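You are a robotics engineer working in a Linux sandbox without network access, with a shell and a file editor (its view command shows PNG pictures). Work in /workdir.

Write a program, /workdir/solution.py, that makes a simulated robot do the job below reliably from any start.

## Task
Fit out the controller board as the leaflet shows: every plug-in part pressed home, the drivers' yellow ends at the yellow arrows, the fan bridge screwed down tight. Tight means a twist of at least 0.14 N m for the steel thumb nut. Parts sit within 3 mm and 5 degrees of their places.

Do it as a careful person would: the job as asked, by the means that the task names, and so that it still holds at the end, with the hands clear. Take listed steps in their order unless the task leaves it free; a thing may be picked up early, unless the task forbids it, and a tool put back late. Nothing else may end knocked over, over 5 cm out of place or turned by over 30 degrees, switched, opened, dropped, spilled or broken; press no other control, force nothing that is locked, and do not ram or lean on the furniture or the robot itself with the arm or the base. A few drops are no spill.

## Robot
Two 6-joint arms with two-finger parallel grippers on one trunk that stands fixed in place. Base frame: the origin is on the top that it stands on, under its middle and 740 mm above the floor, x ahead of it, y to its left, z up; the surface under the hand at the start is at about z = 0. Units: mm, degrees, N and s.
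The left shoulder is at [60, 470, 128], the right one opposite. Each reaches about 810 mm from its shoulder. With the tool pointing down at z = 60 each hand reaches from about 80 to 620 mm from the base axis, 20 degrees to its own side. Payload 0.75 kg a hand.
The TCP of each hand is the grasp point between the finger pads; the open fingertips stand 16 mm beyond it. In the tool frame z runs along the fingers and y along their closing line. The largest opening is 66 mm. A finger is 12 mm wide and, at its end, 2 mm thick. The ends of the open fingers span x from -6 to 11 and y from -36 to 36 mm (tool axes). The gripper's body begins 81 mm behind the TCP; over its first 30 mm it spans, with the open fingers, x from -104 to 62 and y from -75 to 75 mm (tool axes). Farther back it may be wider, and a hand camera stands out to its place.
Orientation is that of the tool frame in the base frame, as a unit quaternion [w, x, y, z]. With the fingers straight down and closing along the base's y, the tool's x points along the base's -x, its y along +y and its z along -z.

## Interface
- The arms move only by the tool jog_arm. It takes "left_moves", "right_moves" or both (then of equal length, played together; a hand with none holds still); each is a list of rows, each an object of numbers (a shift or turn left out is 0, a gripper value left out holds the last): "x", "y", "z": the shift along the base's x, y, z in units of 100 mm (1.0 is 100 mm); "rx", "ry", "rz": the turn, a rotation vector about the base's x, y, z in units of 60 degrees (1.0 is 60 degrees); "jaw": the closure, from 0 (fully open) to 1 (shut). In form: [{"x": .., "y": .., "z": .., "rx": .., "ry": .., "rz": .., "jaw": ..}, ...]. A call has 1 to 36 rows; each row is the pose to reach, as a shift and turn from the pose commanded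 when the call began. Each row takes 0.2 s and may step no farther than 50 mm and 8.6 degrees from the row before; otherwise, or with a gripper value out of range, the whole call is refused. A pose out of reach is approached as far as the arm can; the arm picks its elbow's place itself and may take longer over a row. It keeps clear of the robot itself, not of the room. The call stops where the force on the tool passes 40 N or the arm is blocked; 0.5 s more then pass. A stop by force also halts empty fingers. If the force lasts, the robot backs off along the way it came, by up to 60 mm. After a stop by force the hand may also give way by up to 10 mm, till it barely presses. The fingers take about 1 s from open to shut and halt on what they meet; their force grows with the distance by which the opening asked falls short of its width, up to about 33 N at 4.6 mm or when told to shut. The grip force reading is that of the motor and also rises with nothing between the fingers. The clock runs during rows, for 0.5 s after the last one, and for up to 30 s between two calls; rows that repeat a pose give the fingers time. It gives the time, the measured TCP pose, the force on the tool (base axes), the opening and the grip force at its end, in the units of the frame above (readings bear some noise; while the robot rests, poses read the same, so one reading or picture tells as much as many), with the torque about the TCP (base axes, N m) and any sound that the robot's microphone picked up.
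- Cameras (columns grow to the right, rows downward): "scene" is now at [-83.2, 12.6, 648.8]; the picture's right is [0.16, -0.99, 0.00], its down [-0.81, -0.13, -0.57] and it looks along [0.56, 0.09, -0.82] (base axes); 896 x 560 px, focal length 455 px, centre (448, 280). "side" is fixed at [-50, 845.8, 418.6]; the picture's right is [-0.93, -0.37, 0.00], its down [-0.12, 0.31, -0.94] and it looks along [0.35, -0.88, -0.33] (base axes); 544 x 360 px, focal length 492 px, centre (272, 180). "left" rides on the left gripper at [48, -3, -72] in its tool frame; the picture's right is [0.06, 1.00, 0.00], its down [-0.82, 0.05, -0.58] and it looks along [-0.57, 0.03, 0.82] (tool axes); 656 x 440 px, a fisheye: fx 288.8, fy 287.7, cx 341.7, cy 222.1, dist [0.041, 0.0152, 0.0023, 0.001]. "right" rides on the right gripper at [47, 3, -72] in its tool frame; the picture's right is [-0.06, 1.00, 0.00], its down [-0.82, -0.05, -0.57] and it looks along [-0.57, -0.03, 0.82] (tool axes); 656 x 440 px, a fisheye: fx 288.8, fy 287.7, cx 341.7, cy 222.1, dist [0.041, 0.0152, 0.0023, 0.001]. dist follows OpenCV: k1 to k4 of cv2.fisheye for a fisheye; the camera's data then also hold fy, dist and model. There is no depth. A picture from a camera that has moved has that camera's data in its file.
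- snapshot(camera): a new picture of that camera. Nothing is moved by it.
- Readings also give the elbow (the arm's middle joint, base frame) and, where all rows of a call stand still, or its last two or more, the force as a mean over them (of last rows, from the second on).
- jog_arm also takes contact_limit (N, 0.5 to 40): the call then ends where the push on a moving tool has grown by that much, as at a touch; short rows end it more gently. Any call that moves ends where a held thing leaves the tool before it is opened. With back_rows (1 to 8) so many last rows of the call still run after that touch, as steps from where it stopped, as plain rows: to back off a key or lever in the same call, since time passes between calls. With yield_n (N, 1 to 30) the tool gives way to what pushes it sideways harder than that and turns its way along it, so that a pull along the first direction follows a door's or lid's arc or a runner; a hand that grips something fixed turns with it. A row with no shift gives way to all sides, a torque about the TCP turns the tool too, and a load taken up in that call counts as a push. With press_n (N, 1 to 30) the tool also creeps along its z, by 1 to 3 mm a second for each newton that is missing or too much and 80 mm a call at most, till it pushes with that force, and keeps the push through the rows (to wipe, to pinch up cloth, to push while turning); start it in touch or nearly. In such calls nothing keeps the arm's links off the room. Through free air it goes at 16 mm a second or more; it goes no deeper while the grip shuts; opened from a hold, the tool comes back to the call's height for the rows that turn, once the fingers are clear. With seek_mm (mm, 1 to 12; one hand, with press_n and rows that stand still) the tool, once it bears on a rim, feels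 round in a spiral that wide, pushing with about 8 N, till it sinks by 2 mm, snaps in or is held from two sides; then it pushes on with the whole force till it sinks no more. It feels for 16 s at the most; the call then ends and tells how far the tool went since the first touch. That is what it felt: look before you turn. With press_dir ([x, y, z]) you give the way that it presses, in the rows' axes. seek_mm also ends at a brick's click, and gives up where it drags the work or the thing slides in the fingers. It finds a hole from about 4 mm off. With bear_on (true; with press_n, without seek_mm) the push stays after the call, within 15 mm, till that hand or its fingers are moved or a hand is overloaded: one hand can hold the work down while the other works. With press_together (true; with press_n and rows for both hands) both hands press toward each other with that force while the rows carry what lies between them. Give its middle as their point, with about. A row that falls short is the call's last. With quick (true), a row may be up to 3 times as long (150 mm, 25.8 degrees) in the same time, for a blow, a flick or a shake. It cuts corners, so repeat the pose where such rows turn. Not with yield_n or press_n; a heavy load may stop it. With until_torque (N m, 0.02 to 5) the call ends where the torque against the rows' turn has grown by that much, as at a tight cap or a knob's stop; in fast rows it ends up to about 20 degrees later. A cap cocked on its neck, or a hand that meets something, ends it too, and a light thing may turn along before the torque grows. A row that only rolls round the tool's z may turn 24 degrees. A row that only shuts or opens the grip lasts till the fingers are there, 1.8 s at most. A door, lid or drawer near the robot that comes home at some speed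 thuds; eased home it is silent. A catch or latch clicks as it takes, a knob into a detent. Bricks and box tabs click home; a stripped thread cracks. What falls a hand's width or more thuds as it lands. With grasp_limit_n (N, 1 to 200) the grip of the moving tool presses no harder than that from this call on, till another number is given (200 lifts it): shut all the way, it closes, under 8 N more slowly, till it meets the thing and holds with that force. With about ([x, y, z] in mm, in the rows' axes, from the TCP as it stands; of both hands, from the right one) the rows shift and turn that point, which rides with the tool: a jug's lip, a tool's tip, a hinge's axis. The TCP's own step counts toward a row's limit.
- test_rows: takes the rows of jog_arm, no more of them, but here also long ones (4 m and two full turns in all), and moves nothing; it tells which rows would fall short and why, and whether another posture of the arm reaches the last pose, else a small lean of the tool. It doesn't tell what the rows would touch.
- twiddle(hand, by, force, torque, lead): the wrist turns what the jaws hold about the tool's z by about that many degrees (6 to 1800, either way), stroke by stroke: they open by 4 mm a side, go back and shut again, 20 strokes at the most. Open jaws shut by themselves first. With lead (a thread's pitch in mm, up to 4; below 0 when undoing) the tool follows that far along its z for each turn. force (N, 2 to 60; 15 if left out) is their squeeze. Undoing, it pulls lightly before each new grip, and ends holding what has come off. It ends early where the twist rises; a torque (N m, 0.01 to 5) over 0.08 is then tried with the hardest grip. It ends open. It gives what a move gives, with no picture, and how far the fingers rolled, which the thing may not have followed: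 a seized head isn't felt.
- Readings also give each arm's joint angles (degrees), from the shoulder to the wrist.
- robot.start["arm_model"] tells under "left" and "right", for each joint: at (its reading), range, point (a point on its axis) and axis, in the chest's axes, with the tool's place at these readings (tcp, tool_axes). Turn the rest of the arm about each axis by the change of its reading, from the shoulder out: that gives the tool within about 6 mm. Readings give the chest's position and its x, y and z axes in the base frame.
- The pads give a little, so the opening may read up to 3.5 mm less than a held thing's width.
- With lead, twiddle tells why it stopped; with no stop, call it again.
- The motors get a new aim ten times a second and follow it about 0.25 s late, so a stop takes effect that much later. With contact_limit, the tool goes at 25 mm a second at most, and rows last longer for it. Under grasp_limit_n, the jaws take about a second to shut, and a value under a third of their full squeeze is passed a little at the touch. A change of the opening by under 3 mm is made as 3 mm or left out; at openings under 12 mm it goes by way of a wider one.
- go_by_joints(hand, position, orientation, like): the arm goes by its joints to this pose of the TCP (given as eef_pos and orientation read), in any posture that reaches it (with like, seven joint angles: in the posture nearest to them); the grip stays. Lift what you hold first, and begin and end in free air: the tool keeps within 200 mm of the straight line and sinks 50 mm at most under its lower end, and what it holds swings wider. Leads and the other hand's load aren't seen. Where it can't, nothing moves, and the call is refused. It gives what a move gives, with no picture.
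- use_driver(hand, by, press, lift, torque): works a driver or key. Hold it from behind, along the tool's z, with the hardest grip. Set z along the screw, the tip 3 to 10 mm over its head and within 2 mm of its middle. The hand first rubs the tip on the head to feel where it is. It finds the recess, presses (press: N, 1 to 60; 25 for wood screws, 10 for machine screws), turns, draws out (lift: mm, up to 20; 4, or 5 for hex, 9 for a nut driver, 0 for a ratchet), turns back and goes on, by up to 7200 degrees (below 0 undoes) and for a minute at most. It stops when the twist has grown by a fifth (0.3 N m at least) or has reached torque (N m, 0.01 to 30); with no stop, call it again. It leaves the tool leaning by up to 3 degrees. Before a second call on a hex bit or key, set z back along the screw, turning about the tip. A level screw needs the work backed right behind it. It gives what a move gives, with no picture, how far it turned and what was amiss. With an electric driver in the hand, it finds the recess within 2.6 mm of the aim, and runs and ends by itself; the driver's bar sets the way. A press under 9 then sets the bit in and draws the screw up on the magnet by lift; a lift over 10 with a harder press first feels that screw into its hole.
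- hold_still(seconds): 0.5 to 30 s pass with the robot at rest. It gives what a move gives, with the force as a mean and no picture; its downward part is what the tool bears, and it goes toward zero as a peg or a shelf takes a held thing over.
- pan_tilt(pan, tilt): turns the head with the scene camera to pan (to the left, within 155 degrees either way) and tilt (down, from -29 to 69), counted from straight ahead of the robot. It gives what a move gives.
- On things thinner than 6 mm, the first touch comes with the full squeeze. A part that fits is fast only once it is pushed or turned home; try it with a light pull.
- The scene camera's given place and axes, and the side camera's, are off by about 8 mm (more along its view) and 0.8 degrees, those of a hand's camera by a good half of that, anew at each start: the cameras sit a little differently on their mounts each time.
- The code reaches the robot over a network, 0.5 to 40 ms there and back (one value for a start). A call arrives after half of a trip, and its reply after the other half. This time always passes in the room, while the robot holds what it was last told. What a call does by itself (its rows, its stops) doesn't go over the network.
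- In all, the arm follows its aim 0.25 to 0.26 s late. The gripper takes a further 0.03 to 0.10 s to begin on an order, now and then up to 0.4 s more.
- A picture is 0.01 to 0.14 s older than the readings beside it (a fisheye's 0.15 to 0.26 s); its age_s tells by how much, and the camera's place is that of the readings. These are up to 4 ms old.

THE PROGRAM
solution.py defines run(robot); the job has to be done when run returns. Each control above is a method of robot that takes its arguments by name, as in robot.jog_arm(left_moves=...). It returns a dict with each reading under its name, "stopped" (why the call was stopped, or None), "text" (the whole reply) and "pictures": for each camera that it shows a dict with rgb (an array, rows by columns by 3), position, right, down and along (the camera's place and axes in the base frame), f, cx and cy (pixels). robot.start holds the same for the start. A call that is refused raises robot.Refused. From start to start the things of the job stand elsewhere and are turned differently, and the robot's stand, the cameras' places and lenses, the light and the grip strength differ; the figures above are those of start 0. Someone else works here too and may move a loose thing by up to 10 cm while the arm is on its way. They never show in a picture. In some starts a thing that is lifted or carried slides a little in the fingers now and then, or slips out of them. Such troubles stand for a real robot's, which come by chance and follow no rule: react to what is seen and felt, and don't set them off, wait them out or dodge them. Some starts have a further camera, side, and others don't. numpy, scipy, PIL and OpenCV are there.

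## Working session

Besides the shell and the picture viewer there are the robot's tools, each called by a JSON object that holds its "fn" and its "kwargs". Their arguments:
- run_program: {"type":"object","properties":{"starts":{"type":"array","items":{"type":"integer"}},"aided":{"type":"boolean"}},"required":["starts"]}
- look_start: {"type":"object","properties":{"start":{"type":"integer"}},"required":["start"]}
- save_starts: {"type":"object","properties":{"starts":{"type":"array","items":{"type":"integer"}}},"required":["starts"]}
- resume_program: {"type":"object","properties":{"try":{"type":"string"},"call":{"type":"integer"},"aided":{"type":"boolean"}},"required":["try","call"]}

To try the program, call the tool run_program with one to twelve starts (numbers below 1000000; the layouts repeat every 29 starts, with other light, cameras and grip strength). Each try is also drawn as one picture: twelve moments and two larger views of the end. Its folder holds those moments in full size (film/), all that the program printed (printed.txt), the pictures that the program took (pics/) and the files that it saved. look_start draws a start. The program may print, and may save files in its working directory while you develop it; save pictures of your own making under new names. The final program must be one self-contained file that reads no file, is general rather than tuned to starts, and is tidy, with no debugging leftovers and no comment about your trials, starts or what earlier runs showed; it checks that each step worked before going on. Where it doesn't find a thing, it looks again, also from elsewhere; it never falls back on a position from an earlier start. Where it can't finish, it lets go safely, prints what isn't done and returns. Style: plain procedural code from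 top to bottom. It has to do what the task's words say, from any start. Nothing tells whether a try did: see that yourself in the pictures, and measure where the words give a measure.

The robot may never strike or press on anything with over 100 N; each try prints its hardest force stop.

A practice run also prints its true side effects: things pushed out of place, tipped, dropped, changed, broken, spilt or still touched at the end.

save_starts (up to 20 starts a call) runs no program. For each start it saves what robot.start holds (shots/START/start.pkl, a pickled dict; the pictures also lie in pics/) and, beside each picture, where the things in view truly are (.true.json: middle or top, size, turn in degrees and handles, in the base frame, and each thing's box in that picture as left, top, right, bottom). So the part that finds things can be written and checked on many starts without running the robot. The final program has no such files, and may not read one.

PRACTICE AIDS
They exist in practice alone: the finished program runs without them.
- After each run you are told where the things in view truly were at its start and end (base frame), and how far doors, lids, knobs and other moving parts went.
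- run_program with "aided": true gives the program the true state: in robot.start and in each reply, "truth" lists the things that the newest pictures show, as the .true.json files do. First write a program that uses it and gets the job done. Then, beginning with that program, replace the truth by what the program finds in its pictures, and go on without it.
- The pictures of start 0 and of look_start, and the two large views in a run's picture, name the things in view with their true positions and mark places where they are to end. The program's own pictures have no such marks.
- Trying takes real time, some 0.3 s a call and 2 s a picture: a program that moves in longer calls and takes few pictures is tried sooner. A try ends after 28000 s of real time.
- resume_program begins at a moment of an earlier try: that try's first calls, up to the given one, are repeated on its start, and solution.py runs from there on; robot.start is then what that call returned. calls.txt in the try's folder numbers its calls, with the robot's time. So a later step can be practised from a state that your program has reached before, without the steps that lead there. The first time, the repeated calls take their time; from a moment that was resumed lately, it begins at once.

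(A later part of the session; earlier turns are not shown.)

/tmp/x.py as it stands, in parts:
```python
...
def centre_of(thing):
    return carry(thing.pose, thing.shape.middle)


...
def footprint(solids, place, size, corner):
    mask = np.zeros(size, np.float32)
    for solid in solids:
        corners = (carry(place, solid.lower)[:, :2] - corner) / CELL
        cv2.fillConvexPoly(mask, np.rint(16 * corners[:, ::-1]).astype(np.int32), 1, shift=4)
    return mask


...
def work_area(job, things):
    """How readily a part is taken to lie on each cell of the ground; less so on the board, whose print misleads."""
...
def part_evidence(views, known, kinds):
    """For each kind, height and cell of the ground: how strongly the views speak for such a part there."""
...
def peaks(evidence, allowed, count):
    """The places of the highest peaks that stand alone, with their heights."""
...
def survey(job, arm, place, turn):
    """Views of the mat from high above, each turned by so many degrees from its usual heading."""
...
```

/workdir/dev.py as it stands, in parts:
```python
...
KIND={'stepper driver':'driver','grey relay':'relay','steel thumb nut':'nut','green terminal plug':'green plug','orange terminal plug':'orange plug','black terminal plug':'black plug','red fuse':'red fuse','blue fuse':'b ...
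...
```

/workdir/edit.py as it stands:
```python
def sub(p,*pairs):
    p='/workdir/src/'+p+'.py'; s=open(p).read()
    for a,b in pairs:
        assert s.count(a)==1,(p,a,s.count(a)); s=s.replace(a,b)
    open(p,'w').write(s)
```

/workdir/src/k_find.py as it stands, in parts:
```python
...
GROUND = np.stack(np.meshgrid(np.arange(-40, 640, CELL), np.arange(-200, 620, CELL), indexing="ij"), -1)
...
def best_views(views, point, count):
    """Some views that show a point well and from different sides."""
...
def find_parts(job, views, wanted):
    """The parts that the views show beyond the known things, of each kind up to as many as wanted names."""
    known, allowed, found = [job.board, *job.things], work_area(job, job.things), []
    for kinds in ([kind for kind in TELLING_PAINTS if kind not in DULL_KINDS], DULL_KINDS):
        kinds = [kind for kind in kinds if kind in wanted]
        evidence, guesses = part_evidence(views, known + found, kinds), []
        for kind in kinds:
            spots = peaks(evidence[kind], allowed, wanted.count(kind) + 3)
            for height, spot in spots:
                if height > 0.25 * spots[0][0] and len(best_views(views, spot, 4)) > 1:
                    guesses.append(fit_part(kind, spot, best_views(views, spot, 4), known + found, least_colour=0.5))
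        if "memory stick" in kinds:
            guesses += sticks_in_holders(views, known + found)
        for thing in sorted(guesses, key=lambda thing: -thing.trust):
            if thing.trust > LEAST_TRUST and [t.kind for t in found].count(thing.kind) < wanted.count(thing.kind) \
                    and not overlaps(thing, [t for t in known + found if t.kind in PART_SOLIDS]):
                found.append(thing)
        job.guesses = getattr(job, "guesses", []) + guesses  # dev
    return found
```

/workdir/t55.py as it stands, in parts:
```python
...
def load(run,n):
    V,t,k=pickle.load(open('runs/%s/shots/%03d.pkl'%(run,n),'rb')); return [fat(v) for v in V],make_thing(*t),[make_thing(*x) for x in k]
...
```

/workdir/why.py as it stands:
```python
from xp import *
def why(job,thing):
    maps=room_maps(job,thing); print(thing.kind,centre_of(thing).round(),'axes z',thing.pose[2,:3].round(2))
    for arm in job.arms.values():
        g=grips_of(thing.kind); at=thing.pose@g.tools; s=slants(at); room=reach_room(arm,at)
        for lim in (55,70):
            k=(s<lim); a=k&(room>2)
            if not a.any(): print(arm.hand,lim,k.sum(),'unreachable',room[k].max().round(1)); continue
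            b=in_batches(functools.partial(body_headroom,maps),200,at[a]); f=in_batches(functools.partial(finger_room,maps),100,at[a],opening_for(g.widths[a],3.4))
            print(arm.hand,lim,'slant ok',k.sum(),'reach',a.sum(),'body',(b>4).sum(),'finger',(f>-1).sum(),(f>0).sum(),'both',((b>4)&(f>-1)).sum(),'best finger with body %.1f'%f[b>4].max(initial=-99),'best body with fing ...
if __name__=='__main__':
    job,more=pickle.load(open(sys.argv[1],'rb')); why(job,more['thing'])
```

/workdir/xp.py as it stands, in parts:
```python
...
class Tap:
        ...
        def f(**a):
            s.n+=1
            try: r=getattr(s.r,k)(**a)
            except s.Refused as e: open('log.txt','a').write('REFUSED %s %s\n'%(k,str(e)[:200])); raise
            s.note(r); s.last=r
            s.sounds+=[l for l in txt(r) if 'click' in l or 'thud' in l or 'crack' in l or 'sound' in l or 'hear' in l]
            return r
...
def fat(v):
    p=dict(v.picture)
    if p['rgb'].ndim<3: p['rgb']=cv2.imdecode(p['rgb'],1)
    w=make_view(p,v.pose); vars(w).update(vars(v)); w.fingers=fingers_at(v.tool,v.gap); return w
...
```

```bash
cd /workdir; cat src/f_search.py
```

```text
# ---------------------------------------------------------------- telling paints apart

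LEVELS = 32


def paint_table():
    """For each paint, how likely each colour is under any shade and sheen; the last row is for unknown things."""
    random = np.random.default_rng(1)
    count, rows = 60000, []
    for (*colour, shade, gleam), shiny in zip(PAINTS.values(), SHINY):
        chances = random.random((3, count, 1))
        light = (np.array(colour) / 255) ** 2.2 * np.exp(random.normal(0, shade, (count, 1)))
        light *= np.exp(random.normal(0, 0.04 + 0.08 * np.ptp(colour) / max(colour) + 0.05 * shiny, (count, 3)))
        light *= np.where(chances[0] < 0.25 * shiny, 1.5 * (PAINT_COLOURS[0] / 255) ** 2.2, 1)
        light *= np.where(chances[1] < 0.15, random.uniform(0.1, 0.7, (count, 1)), 1)
        light += random.exponential(gleam, (count, 1)) * np.where(chances[2] < 0.15, 10, 1)
        counts = np.bincount(colour_cells(255 * light ** (1 / 2.2) + random.normal(0, 2.5, (count, 3))), minlength=LEVELS ** 3)
        rows.append(gaussian_filter(counts.reshape((LEVELS,) * 3) / count, 0.6, mode="reflect").ravel() + 2e-7)
    unknown = gaussian_filter(np.mean(rows, 0).reshape((LEVELS,) * 3), 1.0, mode="reflect").ravel()
    return np.array([*rows, unknown], np.float32)


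def colour_cells(colours):
    levels = (np.sqrt(np.clip(colours, 0, 244) / 245) * LEVELS).astype(int)
    return (levels[..., 0] * LEVELS + levels[..., 1]) * LEVELS + levels[..., 2]


PAINT_TABLE = paint_table()


def background_odds(cells, paints, error=1.5):
    """How likely each pixel's colour is if it shows what is known to be there, allowing for small errors of place."""
    odds = 0.1 * PAINT_TABLE[-1][cells]
    for paint in np.unique(paints):
        share = np.minimum(2 * blur((paints == paint).astype(np.float32), error), 1)
        odds += 0.9 * share * PAINT_TABLE[paint][cells]
    return odds


def paint_evidence(cells, background, paint):
    return np.log(np.clip(PAINT_TABLE[paint, cells] / background, 0.08, 12))


# ---------------------------------------------------------------- finding how a part lies

PATCH, PATCH_CELL, SAMPLES, BEARINGS = 128, 0.55, 72, 8
FLAT_TURNS = np.array([frame(up, np.roll(up, 1)).T for up in (X, -X, Y, -Y, Z, -Z)])
# For each round of the search: poses kept, offspring of each, their shake (mm), their twist (radians) and the maps' softness.
STAGES = [(644, 4, 3.0, 0.05, 3), (200, 8, 2.2, 0.14, 3), (100, 12, 1.3, 0.12, 2),
          (50, 20, 0.9, 0.09, 2), (25, 30, 0.5, 0.06, 1), (14, 40, 0.3, 0.035, 1)]


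def sphere_points(count):
    heights = 1 - (2 * np.arange(count) + 1) / count
    angles = np.arange(count) * np.pi * (3 - np.sqrt(5))
    return np.c_[np.sqrt(1 - heights ** 2)[:, None] * np.c_[np.cos(angles), np.sin(angles)], heights]


ASPECT_DIRECTIONS = sphere_points(260)


@functools.cache
def aspects(kind):
    """For each direction to look from: evenly spread points of the faces and of the edges that are seen."""
    shape, random, rows = SHAPES[kind], np.random.default_rng(2), []
    steps = np.linspace(-shape.radius, shape.radius, 44)
    flat = np.stack(np.meshgrid(steps, steps), -1).reshape(-1, 2)
    edges = shape.edges
    planes = shape.seen.planes[edges.solids[:, None], edges.faces]
    for direction in ASPECT_DIRECTIONS:
        eye = shape.middle + 150 * direction
        rays = unit(shape.middle + flat @ frame(direction, X + 0.3 * Y)[:, :2].T - eye)
        ranges, solids, _ = cast(shape.seen, eye, rays)
        hit = np.nonzero(solids >= 0)[0]
        faces = hit[np.linspace(0, len(hit) - 1, SAMPLES).astype(int)]
        facing = (planes[..., :3] @ eye > planes[..., 3]).sum(1)
        clear = cast(shape.seen, eye, unit(edges.points - eye))[0] > norm(edges.points - eye, axis=1) - 0.5
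        weights = edges.lengths * norm(np.cross(edges.tangents, direction), axis=1) * clear
        weights *= np.where(edges.rounded, facing == 1, facing > 0) * np.where(facing == 1, 1, 0.6) * shape.boldness
        chosen = np.searchsorted(np.cumsum(weights), (np.arange(SAMPLES) + random.random()) / SAMPLES * weights.sum())
        rows.append((eye + rays[faces] * ranges[faces, None], shape.paints[solids[faces]], len(hit) * (steps[1] - steps[0]) ** 2,
                     edges.points[chosen], edges.tangents[chosen], weights.sum()))
    faces, paints, areas, points, tangents, lengths = (np.array(column) for column in zip(*rows))
    return Record(points=(np.concatenate([faces, points], 1) - shape.middle).astype(np.float32), paints=paints,
                  areas=areas, tangents=tangents.astype(np.float32), lengths=lengths)


def make_patch(view, centre, known, scale=1):
    """A view redrawn as seen straight toward centre, with what known things lead one to expect in it."""
    eye = view.pose[:3, 3]
    depth = norm(centre - eye)
    axes = frame(centre - eye, view.pose[:3, 0])
    steps = (np.arange(PATCH) - (PATCH - 1) / 2) * PATCH_CELL * scale
    rays = unit(np.stack([*np.meshgrid(steps, steps), np.full((PATCH, PATCH), depth)], -1)) @ axes.T
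    pixels = pixels_of(view, eye + rays)
    colours = sample(view.smooth, pixels)
    hits = trace([*known, *view.fingers], eye, rays.reshape(-1, 3))
    paints = hits.paints.reshape(PATCH, PATCH)
    cells = colour_cells(colours)
    hidden = (paints == PAINT_NAMES.index("finger")) & (hits.ranges.reshape(PATCH, PATCH) < depth - 22 * scale)
    usable = cv2.erode(((sample(view.valid, pixels) > 0.99) & ~hidden).astype(np.uint8), np.ones((5, 5))).astype(np.float32)
    tones = blur(np.sqrt(colours + np.float32(4)), 0.8)
    slopes = np.stack([cv2.Sobel(tones, cv2.CV_32F, *order, scale=1 / 8) for order in ((1, 0), (0, 1))], -1)
    angles = np.arange(BEARINGS) * np.pi / BEARINGS
    strengths = norm(slopes @ np.array([-np.sin(angles), np.cos(angles)], np.float32), axis=2)
    strengths = np.maximum(strengths - 0.6 * np.roll(strengths, BEARINGS // 2, 2), 0)
    lines = strengths ** 2 / (strengths ** 2 + (0.8 * view.grain) ** 2)
    expected = cv2.dilate((cv2.morphologyEx(hits.paints.reshape(PATCH, PATCH).astype(np.uint8), cv2.MORPH_GRADIENT, np.ones((3, 3))) > 0).astype(np.uint8), np.ones((3, 3)))
    lines = (lines * (1 - 0.5 * expected[..., None]) - 0.25) * usable[..., None]
    return Record(scale=scale, eye=eye, axes=axes, depth=depth, rays=rays, cells=cells, usable=usable, lines=lines,
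                  ranges=hits.ranges.reshape(PATCH, PATCH), background=background_odds(cells, paints))


def patch_maps(patch, kind, softness):
    """The evidence for each paint of a kind of part, and for edges of each bearing, blurred by softness."""
    paints = np.zeros((len(PAINTS), PATCH, PATCH), np.float32)
    for paint in np.unique(SHAPES[kind].paints):
        paints[paint] = blur(paint_evidence(patch.cells, patch.background, paint) * patch.usable, 0.5 * softness)
    spread = cv2.dilate(patch.lines, cv2.getStructuringElement(cv2.MORPH_ELLIPSE, (2 * int(softness) + 1,) * 2))
    return paints.ravel(), np.moveaxis(blur(spread, 0.6 * softness), 2, 0).ravel()


def quick_scores(kind, patches, maps, turns, middles):
    table, total = aspects(kind), 0
    for patch, (paints, lines) in zip(patches, maps):
        aspect = (np.einsum("hij,hi->hj", turns, patch.eye - middles) @ ASPECT_DIRECTIONS.T).argmax(1)
        into = (turns.transpose(0, 2, 1) @ patch.axes).astype(np.float32)
        points = table.points[aspect] @ into + ((middles - patch.eye) @ patch.axes).astype(np.float32)[:, None]
        spots = points[..., :2] * (np.float32(patch.depth / PATCH_CELL / patch.scale) / points[..., 2:]) + np.float32(PATCH / 2)
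        spots = np.clip(spots, 0, PATCH - 1).astype(np.int32)
        spots = spots[..., 1] * PATCH + spots[..., 0]
        seen = points[..., 2] < patch.ranges.ravel()[spots] + 4
        tangents = table.tangents[aspect] @ into[:, :, :2]
        bearings = np.rint(np.arctan2(tangents[..., 1], tangents[..., 0]) * (BEARINGS / np.pi)).astype(np.int32) % BEARINGS
        faces = paints[table.paints[aspect] * PATCH ** 2 + spots[:, :SAMPLES]] * seen[:, :SAMPLES]
        edges = lines[bearings * PATCH ** 2 + spots[:, SAMPLES:]] * seen[:, SAMPLES:]
        nearness = (patch.depth / points[:, 0, 2]) ** 2
        total = total + nearness * (faces.mean(1) * table.areas[aspect] + 4 * patch.scale * edges.mean(1) * table.lengths[aspect])
    return total / len(patches)


def lowest_points(kind, turns, middles):
    shape = SHAPES[kind]
    return (turns[:, 2] @ (shape.corners - shape.middle).T).min(1) + middles[:, 2]


def evolve(kind, patches, turns, middles, stages, freedom=np.eye(6)):
    """Shakes poses ever more finely, as far as freedom lets them move, and keeps those that agree best with the patches."""
    random = np.random.default_rng(3)
    for keep, brood, shake, twist, softness in stages:
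        maps = [patch_maps(patch, kind, softness) for patch in patches]
        steps = random.normal(size=(keep, brood, 6)) * np.repeat([shake * patches[0].scale, twist], 3) @ freedom
        steps[:, 0] = 0
        turns = Rotation.from_rotvec(steps[..., 3:].reshape(-1, 3)).as_matrix() @ np.repeat(turns[:keep], brood, 0)
        middles = (middles[:keep, None] + steps[..., :3]).reshape(-1, 3)
        middles[:, 2] -= np.minimum(lowest_points(kind, turns, middles), 0)
        scores = quick_scores(kind, patches, maps, turns, middles).reshape(keep, brood)
        best = np.arange(keep) * brood + scores.argmax(1)
        best = best[np.argsort(-scores.max(1))]
        turns, middles = turns[best], middles[best]
        repeats = np.tril(likeness(kind, turns, turns) > np.cos(1.5 * twist + 0.1), -1).any(1)
        order = np.argsort(repeats, kind="stable")
        turns, middles = turns[order], middles[order]
    return [pose(turn, middle - turn @ SHAPES[kind].middle) for turn, middle in zip(turns[:6], middles)]


def likely_poses(kind, patches, centre):
    """The few poses of a part near centre that agree best with the patches, by a search over all its turns."""
    yaws = Rotation.from_rotvec(np.outer(np.arange(24) * np.pi / 12, Z)).as_matrix()
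    turns = np.r_[(yaws[:, None] @ FLAT_TURNS).reshape(-1, 3, 3), Rotation.random(500, np.random.default_rng(4)).as_matrix()]
    return evolve(kind, patches, turns, np.tile(centre, (len(turns), 1)), STAGES)


def nearby_poses(kind, patches, guess, freedom=np.eye(6)):
    """The few poses near a guess that agree best with the patches."""
    turns, middles = np.tile(guess[:3, :3], (100, 1, 1)), np.tile(carry(guess, SHAPES[kind].middle), (100, 1))
    return evolve(kind, patches, turns, middles, [(100, 6, 3, 0.35, 3), *STAGES[2:]], freedom)[:4]


def likeness(kind, first, second):
    """The cosine of the angle between turns, where turns that a part's symmetry makes alike count as the same."""
    axes = np.einsum("aik,bik->abk", first, second)
    if kind == "nut":
        return axes[..., 2]
    sideways = axes[..., 0] + axes[..., 1]
    return (axes[..., 2] + (sideways if kind == "driver" else np.abs(sideways)) - 1) / 2


def refine(thing, views, known, reaches=(3, 2, 1.5, 1.2), prior=np.diag(np.repeat([3, 0.15], 3) ** -2.0), anchor=None):
    """Moves a thing till its edges meet those in the views. Returns the share of its edges that were met."""
    first = thing.pose if anchor is None else anchor
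    for number, reach in enumerate(reaches):
        if number % 2 == 0:
            seen = [visible_edges(view, thing, known) for view in views]
        matrix, pull = prior, prior @ step_between(thing.pose, first)
        met = total = 0
        for view, edges in zip(views, seen):
            if len(edges.index):
                misses, weights, moves = edge_terms(view, thing.pose, edges, reach)
                weights = weights * thing.shape.boldness[edges.index]
                met += np.sum(weights * tapered(misses, 1.5))
                total += np.sum(np.minimum(edges.spans, 6) / 6 * thing.shape.boldness[edges.index])
                weighted = moves.T * weights * tapered(misses, 1.2 * reach) / 0.5 ** 2
                matrix, pull = matrix + weighted @ moves, pull + weighted @ misses
        thing.pose = nudged(thing.pose, np.linalg.solve(matrix, pull))
    thing.certainty = matrix
    return FAINTNESS.get(thing.kind, 1) * met / max(total, 1)


def exact_score(thing, patches):
    """The evidence of the colours for a thing, in mm2 a view, from drawing it into the patches."""
    total = 0
    for patch in patches:
        hits = trace([thing], patch.eye, patch.rays.reshape(-1, 3))
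        own = (hits.things == 0) & (hits.ranges < patch.ranges.ravel() + 1)
        evidence = paint_evidence(patch.cells.ravel()[own], patch.background.ravel()[own], hits.paints[own])
        total += evidence @ patch.usable.ravel()[own] * PATCH_CELL ** 2
    return total / len(patches)


def judged(kind, places, views, known, patches, **options):
    """The best of some guesses at a part's pose, each refined. Its trust is above zero as far as it is really there."""
    found = []
    for place in places:
        thing = Record(kind=kind, shape=SHAPES[kind], pose=place)
        thing.met = refine(thing, views, known, **options)
        colour = exact_score(thing, patches)
        thing.score = colour / FAINTNESS.get(kind, 1) ** 2 + 900 * thing.met
        thing.colour = colour / (2.5 * (thing.shape.radius / patches[0].scale) ** 2)
        thing.trust = (thing.met - 0.25) * np.clip(thing.colour, 0.25, 1) * (1.5 if kind == "driver" else 1)
        found.append(thing)
    return max(found, key=lambda thing: thing.score)


def rests(thing, known):
    """Whether a part lies on something, without its body being sunk into anything."""
    points = carry(thing.pose, thing.shape.edges.points)
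    near = [other for other in known if norm(centre_of(other) - centre_of(thing)) < other.shape.radius + thing.shape.radius]
    gaps = np.min([points[:, 2]] + [clearance(other.shape.bulk, carry(inverse(other.pose), points)) for other in near], 0)
    return gaps.min() < 2.5 and np.quantile(gaps[thing.shape.edges.points[:, 2] >= 0], 0.03) > -2.5


def fit_part(kind, centre, views, known, guesses=(), least_colour=-np.inf):
    """The part of this kind that lies near centre, as the views show it. A poor fit is searched round if its colours speak for it."""
    patches = [make_patch(view, centre, known, 4 if kind == "bridge" else 1) for view in views]
    found = judged(kind, [*guesses, *likely_poses(kind, patches, centre)], views, known, patches)
    if found.met < 0.55 and found.colour > least_colour:
        middle = found.shape.middle
        flips = [found.pose @ shift(*middle) @ pose(turn_about(axis, 180)) @ shift(*-middle) for axis in (X, Y)]
        nearby = [place for first in (found.pose, *flips, *guesses) for place in nearby_poses(kind, patches, first)[:3]]
        found = judged(kind, [found.pose, *nearby], views, known, patches)
    if not rests(found, known):
        found.trust *= 0.4
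    return found
```

```bash
cd /workdir; cat src/b_models.py
```

```text
# ---------------------------------------------------------------- the things of the job

# Each paint's red, green and blue, how much its shade varies and how much it gleams.
PAINTS = {
    "mat": (77, 110, 159, 0.28, 0.001), "holder": (188, 189, 189, 0.38, 0.013), "pcb": (30, 98, 56, 0.3, 0.05),
    "steel": (135, 138, 141, 0.45, 0.2), "brass": (80, 85, 20, 0.8, 0.004), "yellow": (185, 160, 25, 0.5, 0.04),
    "socket": (52, 54, 51, 1.2, 0.002), "hole": (36, 36, 35, 1.5, 0.002), "red socket": (127, 48, 41, 0.4, 0.025),
    "blue socket": (48, 81, 135, 0.6, 0.006), "green socket": (47, 98, 57, 0.8, 0.004), "teal": (68, 107, 118, 0.3, 0.003),
    "orange socket": (125, 66, 20, 0.8, 0.015), "finger": (30, 30, 29, 0.9, 0.002), "black": (46, 47, 47, 1.2, 0.003),
    "navy": (48, 82, 155, 0.85, 0.004), "groove": (20, 34, 68, 0.9, 0.002), "purple": (69, 43, 105, 0.45, 0.03),
    "gold": (125, 100, 35, 0.7, 0.018), "copper": (85, 56, 38, 1.0, 0.008), "red": (185, 42, 33, 0.45, 0.03),
    "blue": (54, 114, 200, 0.42, 0.018), "green": (76, 155, 94, 0.55, 0.006), "orange": (188, 104, 52, 0.55, 0.03),
    "grey": (152, 153, 156, 0.45, 0.003), "cream": (171, 166, 154, 0.55, 0.04), "tray": (151, 37, 36, 0.55, 0.005),
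    "paper": (209, 212, 204, 0.6, 0.009), "wood": (215, 185, 135, 0.35, 0.002)}
PAINT_NAMES = list(PAINTS)
PAINT_COLOURS = np.array(list(PAINTS.values()))[:, :3]
SHINY = np.array([name in ("steel", "brass", "gold", "copper") for name in PAINTS])

PCB_TOP, SOCKET_TOP, POST_TOP, STUD_TOP = 12.0, 22.0, 47.7, 66.5
DRIVER_SOCKETS = [(36, 48), (36, 16), (36, -16), (36, -48)]
POSTS = [(36, 80), (36, -80)]
SOCKETS = {"red fuse": (-6, 70), "blue fuse": (-6, 26), "relay": (-6, -22), "memory stick": (-6, -70),
           "green plug": (-44, 55), "orange plug": (-44, 0), "black plug": (-44, -55)}
STICK_POCKET = (-22, -26.2, 16)
PLUG_WIDTHS = {"green plug": 20, "orange plug": 15, "black plug": 10}


def socket_solids(x, y, length, width, heights, paint, slots):
    """A block with slots (offset in y, length, width) marked on its top."""
    top = heights[1]
    return [block(x, y, length, width, heights, paint)] + \
        [block(x, y + offset, along, across, (top - 0.5, top + 0.03), "hole", "mark") for offset, along, across in slots]


def board_solids():
    heights = (PCB_TOP, SOCKET_TOP)
    solids = [block(0, 0, 130.5, 198.5, (0, 10.3), "steel"), block(0, 0, 123.7, 191.7, (10.3, PCB_TOP), "pcb"),
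              block(0, 0, 175.2, 23.2, (0, 2.7), "steel")]
    solids += [cylinder(x, 0, 4.8, (2.7, 6), "steel") for x in (-77, 77)]
    for x, y in DRIVER_SOCKETS:
        solids += socket_solids(x, y, 23.8, 18.8, heights, "socket", [(6.35, 20, 2.3), (-6.35, 20, 2.3)])
        solids.append(prism([(15.8, y - 7.5), (23.1, y), (15.8, y + 7.5)], (PCB_TOP - 0.5, PCB_TOP + 0.03), "yellow", "mark"))
    for colour in ("red", "blue"):
        solids += socket_solids(*SOCKETS[colour + " fuse"], 10.8, 23.8, heights, colour + " socket", [(0, 2.2, 16)])
    solids += socket_solids(*SOCKETS["relay"], 17.8, 25.8, heights, "socket", [(6.5, 7.8, 2.3), (-6.5, 7.8, 2.3)])
    solids += socket_solids(*SOCKETS["memory stick"], 9.8, 17.8, heights, "socket", [(0, 6, 13.6)])
    for name, paint in zip(PLUG_WIDTHS, ("green socket", "orange socket", "socket")):
        width = PLUG_WIDTHS[name]
        solids += socket_solids(*SOCKETS[name], 11.8, width + 4.1, heights, paint, [(0, 7.9, width + 0.7)])
    for x, y in POSTS:
        solids += [cylinder(x, y, 4.8, (PCB_TOP, POST_TOP), "brass"), cylinder(x, y, 2.3, (POST_TOP, STUD_TOP), "steel")]
    return solids + [cylinder(-44, y, 3.9, (PCB_TOP, 20.5), "black") for y in (85, -85)]


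def driver_holder_solids():
    solids = [block(0, 0, 169.8, 100, (0, 5.6), "holder")]
    for y in (26, -26):
        for x in (0, 50):
            solids += socket_solids(x, y, 27.6, 22.6, (5.6, 11.9), "holder", [(6.35, 20, 2.3), (-6.35, 20, 2.3)])
        solids.append(cylinder(-55, y, 2, (5.6, 10), "holder"))
    return solids


def plug_holder_solids():
    heights = (5.6, 14)
    solids = [block(0, 0, 169.8, 100, (0, 5.6), "holder")]
    for y in (26, -26):
        solids += socket_solids(-62, y, 9.8, 24, heights, "holder", [(0, 2.2, 16)])
    solids += socket_solids(-22, 26, 15.4, 23, heights, "holder", [(6.5, 7.8, 2.3), (-6.5, 7.8, 2.3)])
    solids += socket_solids(*STICK_POCKET[:2], 13.6, 20.5, (5.6, 16), "holder", [(0, 6, 13.6)])
    for x, y, width in ((22, 26, 20), (22, -26, 15), (64, 0, 10)):
        solids += socket_solids(x, y, 15.5, width + 8.2, heights, "holder", [(0, 7.9, width + 0.7)])
    return solids


def bridge_solids():
    solids = [block(0, 0, 44, 183.6, (0, 6), "teal"), block(0, 0, 39.2, 39.2, (6, 21), "black"),
              cylinder(0, 0, 8.3, (20.5, 21.03), "steel", "mark")]
    solids += [cylinder(0, y, 2.9, (-0.03, 6.03), "hole", "mark") for y in (80, -80)]
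    return solids + [cylinder(x, y, 2.6, (20.5, 21.03), "steel", "mark", 8) for x in (16, -16) for y in (16, -16)]


def rest_solids():
    return [block(0, 0, 30, 150, (0, 3), "holder")] + [block(0, y, 50, 10, (0, 12), "holder") for y in (56, -56)]


def tray_solids():
    return [block(0, 0, 170, 100, (0, 2), "tray")] + [block(x, 0, 2, 100, (2, 24), "tray") for x in (84, -84)] \
        + [block(0, y, 166, 2, (2, 24), "tray") for y in (49, -49)]


def leaflet_solids():
    """A leaning sheet and the room behind it, from its lower edge."""
    return [loft([(0, -210, 0), (200, -210, 0), (200, 210, 0), (0, 210, 0)],
                 [(152, -210, 260), (200, -210, 260), (200, 210, 260), (152, 210, 260)], "paper")]


def bench_solids():
    """The bare top beside the mat, from the mat's edge."""
    return [box((-400, 400), (-300, 0), (-1, 0.05), "wood", "mark"), box((-400, 400), (-300, 0), (-2, -1), "wood", "hull")]


def finger_solids(side):
    """A finger in the tool's frame when the jaws are shut."""
    sections = [[(x, side * y, z) for x, y in ((x0, y0), (x1, y0), (x1, y1), (x0, y1))] for x0, x1, y0, y1, z in
                ((-1.7, 8.2, 0, 2, 16.3), (-19.3, 17.4, 5, 25.7, -32), (-26, 30, 6.5, 26, -42), (-26, 31, 8, 26, -81))]
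    return [loft(near, far, "finger") for near, far in zip(sections, sections[1:])]


# A part's frame has its origin where it bears on its socket, and the board's axes once it is home.

def driver_solids():
    solids = [box((-5.2, 10.1), (-7.6, 7.6), (2.4, 4.05), "purple"), box((-10.2, -5.2), (-7.6, 7.6), (2.35, 4.95), "yellow"),
              box((-4.5, 9.4), (-6.35, 6.35), (4.05, 17), "navy")]
    solids += [block(2.45, y, 13.96, 1.6, (7, 17.03), "groove", "mark") for y in (np.arange(4) - 1.5) * 2.85]
    for y in (-6.35, 6.35):
        solids += [block(0, y, 20.15, 2.45, (0, 2.4), "black"), block(0, y, 18.6, 0.9, (-6.1, 0), "gold", "hull")]
        solids += [block(x, y, 0.8, 0.8, (-6.1, 0), "gold", "mark") for x in (np.arange(8) - 3.5) * 2.54]
    return solids


def fuse_solids(paint):
    return [block(0, 0, 4.6, 18.8, (0, 12.2), paint)] + [block(0, y, 0.5, 5.4, (-6.8, 0), "steel") for y in (-4.65, 4.65)]


def relay_solids():
    return [block(0, 0, 14.9, 22.8, (0, 24.8), "grey")] + [block(0, y, 6.1, 1, (-7.9, 0), "copper") for y in (-6.5, 6.5)]


def stick_solids():
    return [block(0, 0, 7.5, 16, (0.8, 33), "cream"), block(0, 0, 4.5, 12, (-9.6, 0.8), "steel")]


def plug_solids(paint, width):
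    solids = [block(0, 0, 11.7, width, (0, 13.9), paint), block(0, 0, 6.4, width - 0.75, (-8.1, 0), paint)]
    for y in np.arange(2.5 - width / 2, width / 2, 5):
        solids += [box((-5.88, 5.88), (y - 1.45, y + 1.45), (4.15, 7.45), "hole", "mark"),
                   cylinder(0, y, 1.6, (13.5, 13.93), "steel", "mark", 8)]
    return solids


def nut_solids():
    return [cylinder(0, 0, 9.65, (4, 13.1), "steel", sides=16), cylinder(0, 0, 7, (0, 4), "steel"),
            cylinder(0, 0, 2.9, (12.5, 13.13), "hole", "mark"), cylinder(0, 0, 2.7, (-0.03, 0.5), "hole", "mark")]


PART_SOLIDS = {"driver": driver_solids(), "red fuse": fuse_solids("red"), "blue fuse": fuse_solids("blue"),
               "relay": relay_solids(), "memory stick": stick_solids(), "nut": nut_solids(),
               **{name: plug_solids(name.split()[0], width) for name, width in PLUG_WIDTHS.items()}}
SHAPES = {kind: make_shape(solids, 2.0) for kind, solids in PART_SOLIDS.items()}
SHAPES.update({kind: make_shape(solids, 5.0) for kind, solids in (
    ("board", board_solids()), ("driver holder", driver_holder_solids()), ("plug holder", plug_holder_solids()),
    ("bridge", bridge_solids()), ("rest", rest_solids()), ("tray", tray_solids()), ("leaflet", leaflet_solids()),
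    ("bench", bench_solids()))})
FAINTNESS = {"memory stick": 2.0}
FINGERS = {side: make_shape(finger_solids(side), 3.0) for side in (1, -1)}


def make_thing(kind, place):
    return Record(kind=kind, shape=SHAPES[kind], pose=place)


def centre_of(thing):
    return carry(thing.pose, thing.shape.middle)
```

```bash
cd /workdir; timeout 200 python3 t63.py 030_start14; cat t60.py
```

```text
030_start14 33s MISS nut [287. 361.  13.] d201; MISS driver [249. 358.   8.] d28; PHANTOM nut [278. 160.   9.] trust 0.03 met 0.54; rival blue fuse 0.10; rival memory stick 0.05; rival memory stick 0.07; rival memory stick 0.07
from xp import *
from why import why
for f in ('runs/029_start0/ck/405.pkl','runs/029_start6/ck/293.pkl'):
    job,more=pickle.load(open(f,'rb')); job.surroundings=surroundings(job,job.board.pose); why(job,more['thing'])
    t=more['thing']; goals=[g for k,g in job.tasks if k==t.kind][0]; t0=time.time()
    p=best_plan(job,t,goals); print(p and (p.arm.hand,p.aside,p.worth,slants(p.pick.at)),time.time()-t0)
    maps=room_maps(job)
    if p:
        tool=t.pose@p.pick.tools
        for back in (30,50,75,100):
            s=shift(*(-back*tool[:3,2]))@tool; j=joints_to(p.arm,s,UPRIGHT_WRIST); t0=time.time()
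            print(back,joint_room(p.arm,j),hand_headroom(maps,s,66),route(job,p.arm,maps,j),time.time()-t0)
```

```bash
cd /workdir; cat > t68.py <<'E'
from xp import *
run=sys.argv[1]
ck=min(glob.glob(run+'/ck/*.pkl'),key=lambda f:int(os.path.basename(f)[:-4]))
job,_=pickle.load(open(ck,'rb')); D=pickle.load(open(run+'/survey.pkl','rb')); V=[fat(v) for v in D['views']]
off=np.r_[job.grid%50-25,0]
T=[np.array(o['centre'])+off for o in D['truth']['steel thumb nut']]
print(T,[ (o['centre']) for o in D['truth']['stepper driver']],[centre_of(t).round() for t in job.things if t.kind=='driver'])
K=[job.board]+[t for t in job.things if t.kind not in DULL_KINDS]
for paints in (('steel',),('steel','hole'),('hole',)):
    TELLING_PAINTS['nut']=paints
    ev=part_evidence(V,K,['nut'])['nut']
    print(paints,[('%.2f'%h)+('*' if min(norm((s-c)[:2]) for c in T)<12 else '') for h,s in peaks(ev,work_area(job,job.things),14)])
    if len(paints)==2: cv2.imwrite('v/a.png',cv2.resize(np.clip(128+100*ev.max(0),0,255).astype(np.uint8)[::-1,::-1],None,fx=2,fy=2))
E
timeout 200 python3 t68.py runs/030_start14; grep -n "stock\|inspect driver" runs/030_start14/log.txt | cut -c1-400
```

```text
[array([142.27, 192.92,   7.  ]), array([287.27, 360.92,  13.  ])] [[242.0, 349.0, 8.0], [215.0, 353.0, 12.0], [363.0, 327.0, 14.0], [379.0, 287.0, 11.0]] [array([386., 296.,  11.]), array([370., 336.,  14.]), array([222., 361.,  12.])]
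('steel',) ['1.43*', '0.70', '0.48', '0.46', '0.33', '0.33', '0.29', '0.29', '0.28', '0.27', '0.20', '0.20', '0.19', '0.17']
('steel', 'hole') ['1.73*', '1.73', '0.81', '0.77', '0.71', '0.69', '0.60', '0.57', '0.55', '0.54', '0.54', '0.50', '0.48', '0.46']
('hole',) ['1.74', '1.11*', '0.66', '0.65', '0.63', '0.54', '0.47', '0.45', '0.44', '0.41', '0.40', '0.38', '0.35', '0.31']
1:56/62/51 stock [('red fuse', np.float64(0.64), 'ok'), ('green plug', np.float64(0.49), 'ok'), ('relay', np.float64(0.45), 'ok'), ('driver', np.float64(0.4), 'ok'), ('driver', np.float64(0.4), 'ok'), ('orange plug', np.float64(0.37), 'ok'), ('driver', np.float64(0.33), 'ok'), ('nut', np.float64(0.56), 'ok'), ('black plug', np.float64(0.45), 'ok'), ('blue fuse', np.float64(0.42), 'ok'), ('memory s
7:145/114/60 inspect driver trust -0.07 met 0.06 true [387.0, 282.0, 10.0] yaw -100.0 tilt 96, off [-2.7 16.8 -0. ] tilt 111 #5
9:157/123/62 inspect driver trust 0.43 met 0.54 ok #6
11:179/142/65 inspect driver trust 0.54 met 0.62 ok #8
```

View /workdir/v/a.png

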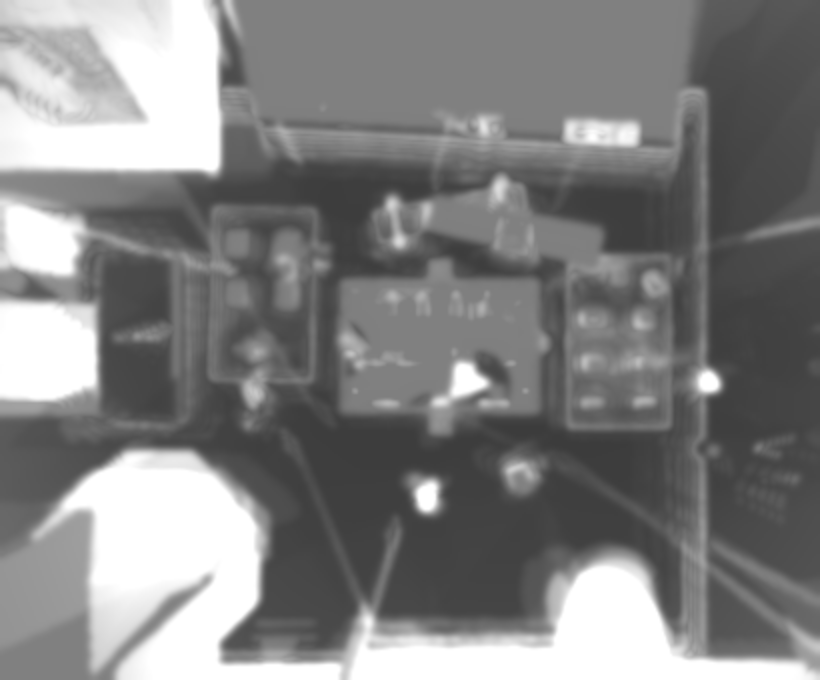

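```bash
cd /workdir; cat > t68.py <<'E'
from xp import *
run=sys.argv[1]
ck=min(glob.glob(run+'/ck/*.pkl'),key=lambda f:int(os.path.basename(f)[:-4]))
job,_=pickle.load(open(ck,'rb')); D=pickle.load(open(run+'/survey.pkl','rb')); V=[fat(v) for v in D['views']]
off=np.r_[job.grid%50-25,0]
T=[np.array(o['centre'])+off for o in D['truth']['steel thumb nut']]
K=[job.board]+[t for t in job.things if t.kind not in DULL_KINDS]
for paints in (('steel',),('steel','hole'),('hole',)):
    TELLING_PAINTS['nut']=paints
    ev=part_evidence(V,K,['nut'])['nut']
    print(paints,[(i,'%.2f'%h,s) for i,(h,s) in enumerate(peaks(ev,work_area(job,job.things),100)) if min(norm((s-c)[:2]) for c in T)<14])
    i,k=((T[1][:2]-GROUND[0,0])/CELL).astype(int); print(ev[:,i,k-8:k+9].round(2))
E
timeout 200 python3 t68.py runs/030_start14
```

```text
('steel',) [(0, '1.43', array([144., 196.,  16.])), (34, '0.08', array([288., 360.,   4.]))]
[[-0.54 -0.49 -0.41 -0.31 -0.19 -0.08  0.01  0.06  0.07  0.06  0.05  0.04  0.02 -0.02 -0.08 -0.15 -0.22]
 [-0.49 -0.41 -0.31 -0.19 -0.07  0.01  0.05  0.05  0.04  0.01 -0.01 -0.03 -0.07 -0.12 -0.19 -0.26 -0.32]
 [-0.41 -0.32 -0.22 -0.12 -0.05 -0.01 -0.01 -0.02 -0.05 -0.08 -0.09 -0.11 -0.15 -0.2  -0.27 -0.35 -0.41]
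 [-0.37 -0.32 -0.26 -0.19 -0.14 -0.11 -0.09 -0.09 -0.1  -0.11 -0.13 -0.17 -0.23 -0.29 -0.35 -0.4  -0.44]
 [-0.39 -0.34 -0.28 -0.23 -0.19 -0.17 -0.17 -0.18 -0.21 -0.24 -0.27 -0.31 -0.36 -0.4  -0.44 -0.47 -0.48]]
('steel', 'hole') [(0, '1.73', array([144., 192.,  16.])), (17, '0.39', array([286., 362.,  16.]))]
[[-0.48 -0.46 -0.4  -0.31 -0.18 -0.05  0.07  0.16  0.22  0.25  0.24  0.2   0.14  0.06 -0.02 -0.1  -0.16]
 [-0.43 -0.38 -0.29 -0.17 -0.06  0.04  0.12  0.18  0.24  0.28  0.28  0.23  0.15  0.06 -0.03 -0.11 -0.18]
 [-0.34 -0.28 -0.2  -0.11 -0.03  0.06  0.16  0.28  0.39  0.43  0.38  0.25  0.1  -0.05 -0.17 -0.28 -0.37]
 [-0.26 -0.2  -0.13 -0.04  0.06  0.17  0.27  0.34  0.33  0.23  0.08 -0.06 -0.19 -0.28 -0.35 -0.4  -0.43]
 [-0.24 -0.22 -0.2  -0.16 -0.12 -0.07 -0.04 -0.03 -0.06 -0.11 -0.18 -0.25 -0.32 -0.37 -0.42 -0.44 -0.46]]
('hole',) [(1, '1.11', array([140., 192.,  10.]))]
[[-0.6  -0.63 -0.64 -0.65 -0.64 -0.62 -0.58 -0.52 -0.46 -0.43 -0.43 -0.45 -0.5  -0.54 -0.57 -0.58 -0.58]
 [-0.59 -0.61 -0.63 -0.63 -0.62 -0.6  -0.56 -0.5  -0.42 -0.35 -0.33 -0.36 -0.41 -0.45 -0.48 -0.5  -0.51]
 [-0.57 -0.61 -0.63 -0.64 -0.62 -0.57 -0.47 -0.31 -0.16 -0.1  -0.14 -0.26 -0.39 -0.49 -0.55 -0.58 -0.61]
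 [-0.54 -0.54 -0.53 -0.5  -0.45 -0.36 -0.27 -0.19 -0.19 -0.28 -0.42 -0.54 -0.61 -0.64 -0.65 -0.66 -0.65]
 [-0.5  -0.54 -0.57 -0.58 -0.57 -0.55 -0.52 -0.5  -0.5  -0.52 -0.56 -0.6  -0.62 -0.64 -0.64 -0.64 -0.64]]
```

```bash
cd /workdir; cat > t68.py <<'E'
from xp import *
import multiprocessing as mp
def one(run):
    ck=min(glob.glob(run+'/ck/*.pkl'),key=lambda f:int(os.path.basename(f)[:-4]))
    job,_=pickle.load(open(ck,'rb')); D=pickle.load(open(run+'/survey.pkl','rb'))
    off=np.r_[job.grid%50-25,0]
    H=sum(footprint(t.shape.firm[:1],t.pose,GROUND.shape[:2],GROUND[0,0]) for t in job.things if 'holder' in t.kind)
    T=[(KIND[n],np.array(o['centre'])+off) for n,l in D['truth'].items() if n in KIND for o in l]
    on=[(k,c) for k,c in T if k in('nut','relay','memory stick') and H[tuple(((c[:2]-GROUND[0,0])/CELL).astype(int))]>0]
    if not on: return run
    V=[fat(v) for v in D['views']]; out=[]
    for k,c in on:
        K=[job.board]+[t for t in job.things if t.kind not in (DULL_KINDS if k!='relay' else PART_SOLIDS)]
        for paints in ((('steel',),('steel','hole')) if k=='nut' else (TELLING_PAINTS[k],)):
            TELLING_PAINTS[k]=paints
            ev=part_evidence(V,K,[k])[k]; A=work_area(job,job.things)
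            out.append((k,c.round().tolist(),[[(i,'%.2f'%h) for i,(h,s) in enumerate(peaks(ev,a,100)) if norm((s-c)[:2])<12][:1] for a in (A,A*H)]))
    return run+str(out)
if __name__=='__main__':
    with mp.Pool(2) as p:
        for l in p.imap(one,[os.path.dirname(f) for f in sorted(glob.glob('runs/0[23]*/survey.pkl')) if f[5:8] in('029','030')]): print(l,flush=True)
E
timeout 500 python3 t68.py
```

```text
runs/029_start0[('memory stick', [338.0, -69.0, 28.0], [[(1, '1.18')], [(0, '1.18')]]), ('nut', [198.0, 344.0, 13.0], [[(2, '0.82')], [(1, '0.68')]]), ('nut', [198.0, 344.0, 13.0], [[(2, '1.11')], [(1, '1.09')]])]
runs/029_start1[('memory stick', [269.0, -32.0, 28.0], [[(2, '0.92')], [(0, '0.92')]]), ('nut', [278.0, 302.0, 13.0], [[(2, '1.08')], [(0, '0.76')]]), ('nut', [278.0, 302.0, 13.0], [[(3, '1.12')], [(1, '0.90')]])]
runs/029_start2[('memory stick', [205.0, -56.0, 28.0], [[(3, '1.23')], [(0, '1.23')]])]
runs/029_start3[('memory stick', [174.0, -57.0, 28.0], [[(2, '1.16')], [(0, '1.16')]])]
runs/029_start4[('memory stick', [275.0, -31.0, 28.0], [[(3, '0.88')], [(0, '0.88')]])]
runs/029_start6[('memory stick', [271.0, -36.0, 28.0], [[(2, '0.78')], [(0, '0.78')]])]
runs/029_start7[('memory stick', [260.0, -31.0, 28.0], [[(1, '0.98')], [(0, '0.98')]])]
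runs/029_start8[('memory stick', [269.0, -31.0, 28.0], [[(2, '0.88')], [(0, '0.88')]])]
runs/030_start10[('relay', [209.0, -11.0, 14.0], [[(2, '1.12')], [(5, '0.38')]]), ('memory stick', [271.0, -32.0, 28.0], [[(2, '0.80')], [(0, '0.80')]])]
runs/030_start11[('memory stick', [189.0, -73.0, 28.0], [[(1, '1.28')], [(0, '1.28')]])]
runs/030_start12[('memory stick', [266.0, -32.0, 28.0], [[(3, '0.60')], [(0, '0.60')]])]
runs/030_start13[('memory stick', [270.0, -30.0, 28.0], [[(3, '0.94')], [(0, '0.94')]])]
runs/030_start14[('nut', [287.0, 361.0, 13.0], [[(34, '0.08')], [(4, '0.08')]]), ('nut', [287.0, 361.0, 13.0], [[(17, '0.39')], [(6, '0.39')]]), ('memory stick', [275.0, -25.0, 28.0], [[(2, '1.05')], [(0, '1.05')]])]
runs/030_start15[('memory stick', [292.0, -26.0, 28.0], [[(1, '1.17')], [(0, '1.17')]])]
runs/030_start16[('memory stick', [239.0, -15.0, 28.0], [[(2, '0.71')], [(0, '0.71')]])]
runs/030_start17[('memory stick', [193.0, -44.0, 28.0], [[(1, '1.04')], [(0, '1.04')]])]
runs/030_start18[('memory stick', [263.0, -38.0, 28.0], [[(2, '0.95')], [(0, '0.95')]])]
runs/030_start19[('memory stick', [276.0, -34.0, 28.0], [[(0, '1.04')], [(0, '1.04')]])]
runs/030_start20[('memory stick', [263.0, -32.0, 28.0], [[(2, '1.10')], [(0, '1.10')]])]
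runs/030_start9[('memory stick', [281.0, -21.0, 28.0], [[(3, '1.11')], [(0, '1.11')]])]
```

```bash
cd /workdir; cat > e66.py <<'E'
from edit import *
sub('k_find',('''    known, allowed, found = [job.board, *job.things], work_area(job, job.things), []
''','''    known, allowed, found = [job.board, *job.things], work_area(job, job.things), []
    holders = footprint([], np.eye(4), allowed.shape, GROUND[0, 0])
    for holder in [thing for thing in known if "holder" in thing.kind]:
        holders += footprint(holder.shape.firm[:1], holder.pose, allowed.shape, GROUND[0, 0])
'''),('''            spots = peaks(evidence[kind], allowed, wanted.count(kind) + 3)
            for height, spot in spots:
                if height > 0.25 * spots[0][0] and len(best_views(views, spot, 4)) > 1:
''','''            spots = peaks(evidence[kind], allowed, wanted.count(kind) + 3 + job.surveys)
            spots = [spot for height, spot in spots if height > 0.25 * spots[0][0]]
            if kind == "nut":
                spots += [spot + 6 * Z for _, spot in peaks(evidence[kind], allowed * holders, 7 + 2 * job.surveys)]
            for spot in spots:
                if len(best_views(views, spot, 4)) > 1:
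'''))
E
python3 e66.py; cat edit.py; sed -i 's/    holders = footprint(\[\], np.eye(4), allowed.shape, GROUND\[0, 0\])/    holders = np.zeros(allowed.shape)/' src/k_find.py; timeout 300 python3 t63.py 030_start14 029_start0 029_start1 030_start10; cat why.py scan.py
```

```text
def sub(p,*pairs):
    p='/workdir/src/'+p+'.py'; s=open(p).read()
    for a,b in pairs:
        assert s.count(a)==1,(p,a,s.count(a)); s=s.replace(a,b)
    open(p,'w').write(s)
030_start14 33s MISS driver [249. 358.   8.] d28; rival blue fuse 0.10; rival nut 0.03; rival nut 0.06; rival memory stick 0.05; rival memory stick 0.07; rival memory stick 0.07
029_start0 35s rival nut 0.03; rival nut 0.03; rival memory stick 0.04; rival memory stick 0.04
029_start1 32s rival black plug 0.08; rival nut 0.14; rival nut 0.04; rival memory stick 0.06; rival memory stick 0.09; rival memory stick 0.05
030_start10 32s rival orange plug 0.02; rival nut 0.10; rival nut 0.02; rival memory stick 0.05; rival memory stick 0.05
from xp import *
def why(job,thing):
    maps=room_maps(job,thing); print(thing.kind,centre_of(thing).round(),'axes z',thing.pose[2,:3].round(2))
    for arm in job.arms.values():
        g=grips_of(thing.kind); at=thing.pose@g.tools; s=slants(at); room=reach_room(arm,at)
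        for lim in (55,70):
            k=(s<lim); a=k&(room>2)
            if not a.any(): print(arm.hand,lim,k.sum(),'unreachable',room[k].max().round(1)); continue
            b=in_batches(functools.partial(body_headroom,maps),200,at[a]); f=in_batches(functools.partial(finger_room,maps),100,at[a],opening_for(g.widths[a],3.4))
            print(arm.hand,lim,'slant ok',k.sum(),'reach',a.sum(),'body',(b>4).sum(),'finger',(f>-1).sum(),(f>0).sum(),'both',((b>4)&(f>-1)).sum(),'best finger with body %.1f'%f[b>4].max(initial=-99),'best body with finger %.1f'%b[f>-1].max(initial=-99))
if __name__=='__main__':
    job,more=pickle.load(open(sys.argv[1],'rb')); why(job,more['thing'])
import sys; sys.path.insert(0,'/workdir')
from xp import *
import traceback,resource
ORDER=[6,7]
LIMIT=800
def run(robot):
    watchdog(1800)
    job,views=start_job(robot); done=[]
    pickle.dump(dict(views=[slim(v) for v in views],truth=job.robot.truth),open('survey.pkl','wb')); del views
    checkpoint(job,'survey')
    for thing in [t for t in job.things if t.kind in PART_SOLIDS or t.kind=='bridge']:
        if inspect(job,thing) is None: log(job,'LOST',thing.kind,centre_of(thing).round())
    job.lost_at=None
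    checkpoint(job,'scanned'); os.system('cp ck/%d.pkl scanned.pkl'%job.robot.n)
    for i in ORDER:
        kind,goals=job.tasks[i]
        checkpoint(job,'task %d'%i); log(job,'=== task',i,kind)
        try: ok=do_task(job,kind,goals)
        except Exception: open('log.txt','a').write('EXC '+traceback.format_exc()); ok=False
        log(job,'done',i,kind,ok,'rss',resource.getrusage(resource.RUSAGE_SELF).ru_maxrss//1024); done.append(int(ok))
        if job.reply['t']>LIMIT or (not ok and any(a.held for a in job.arms.values())): break
    stand_down(job)
    print(''.join(map(str,done)))
```

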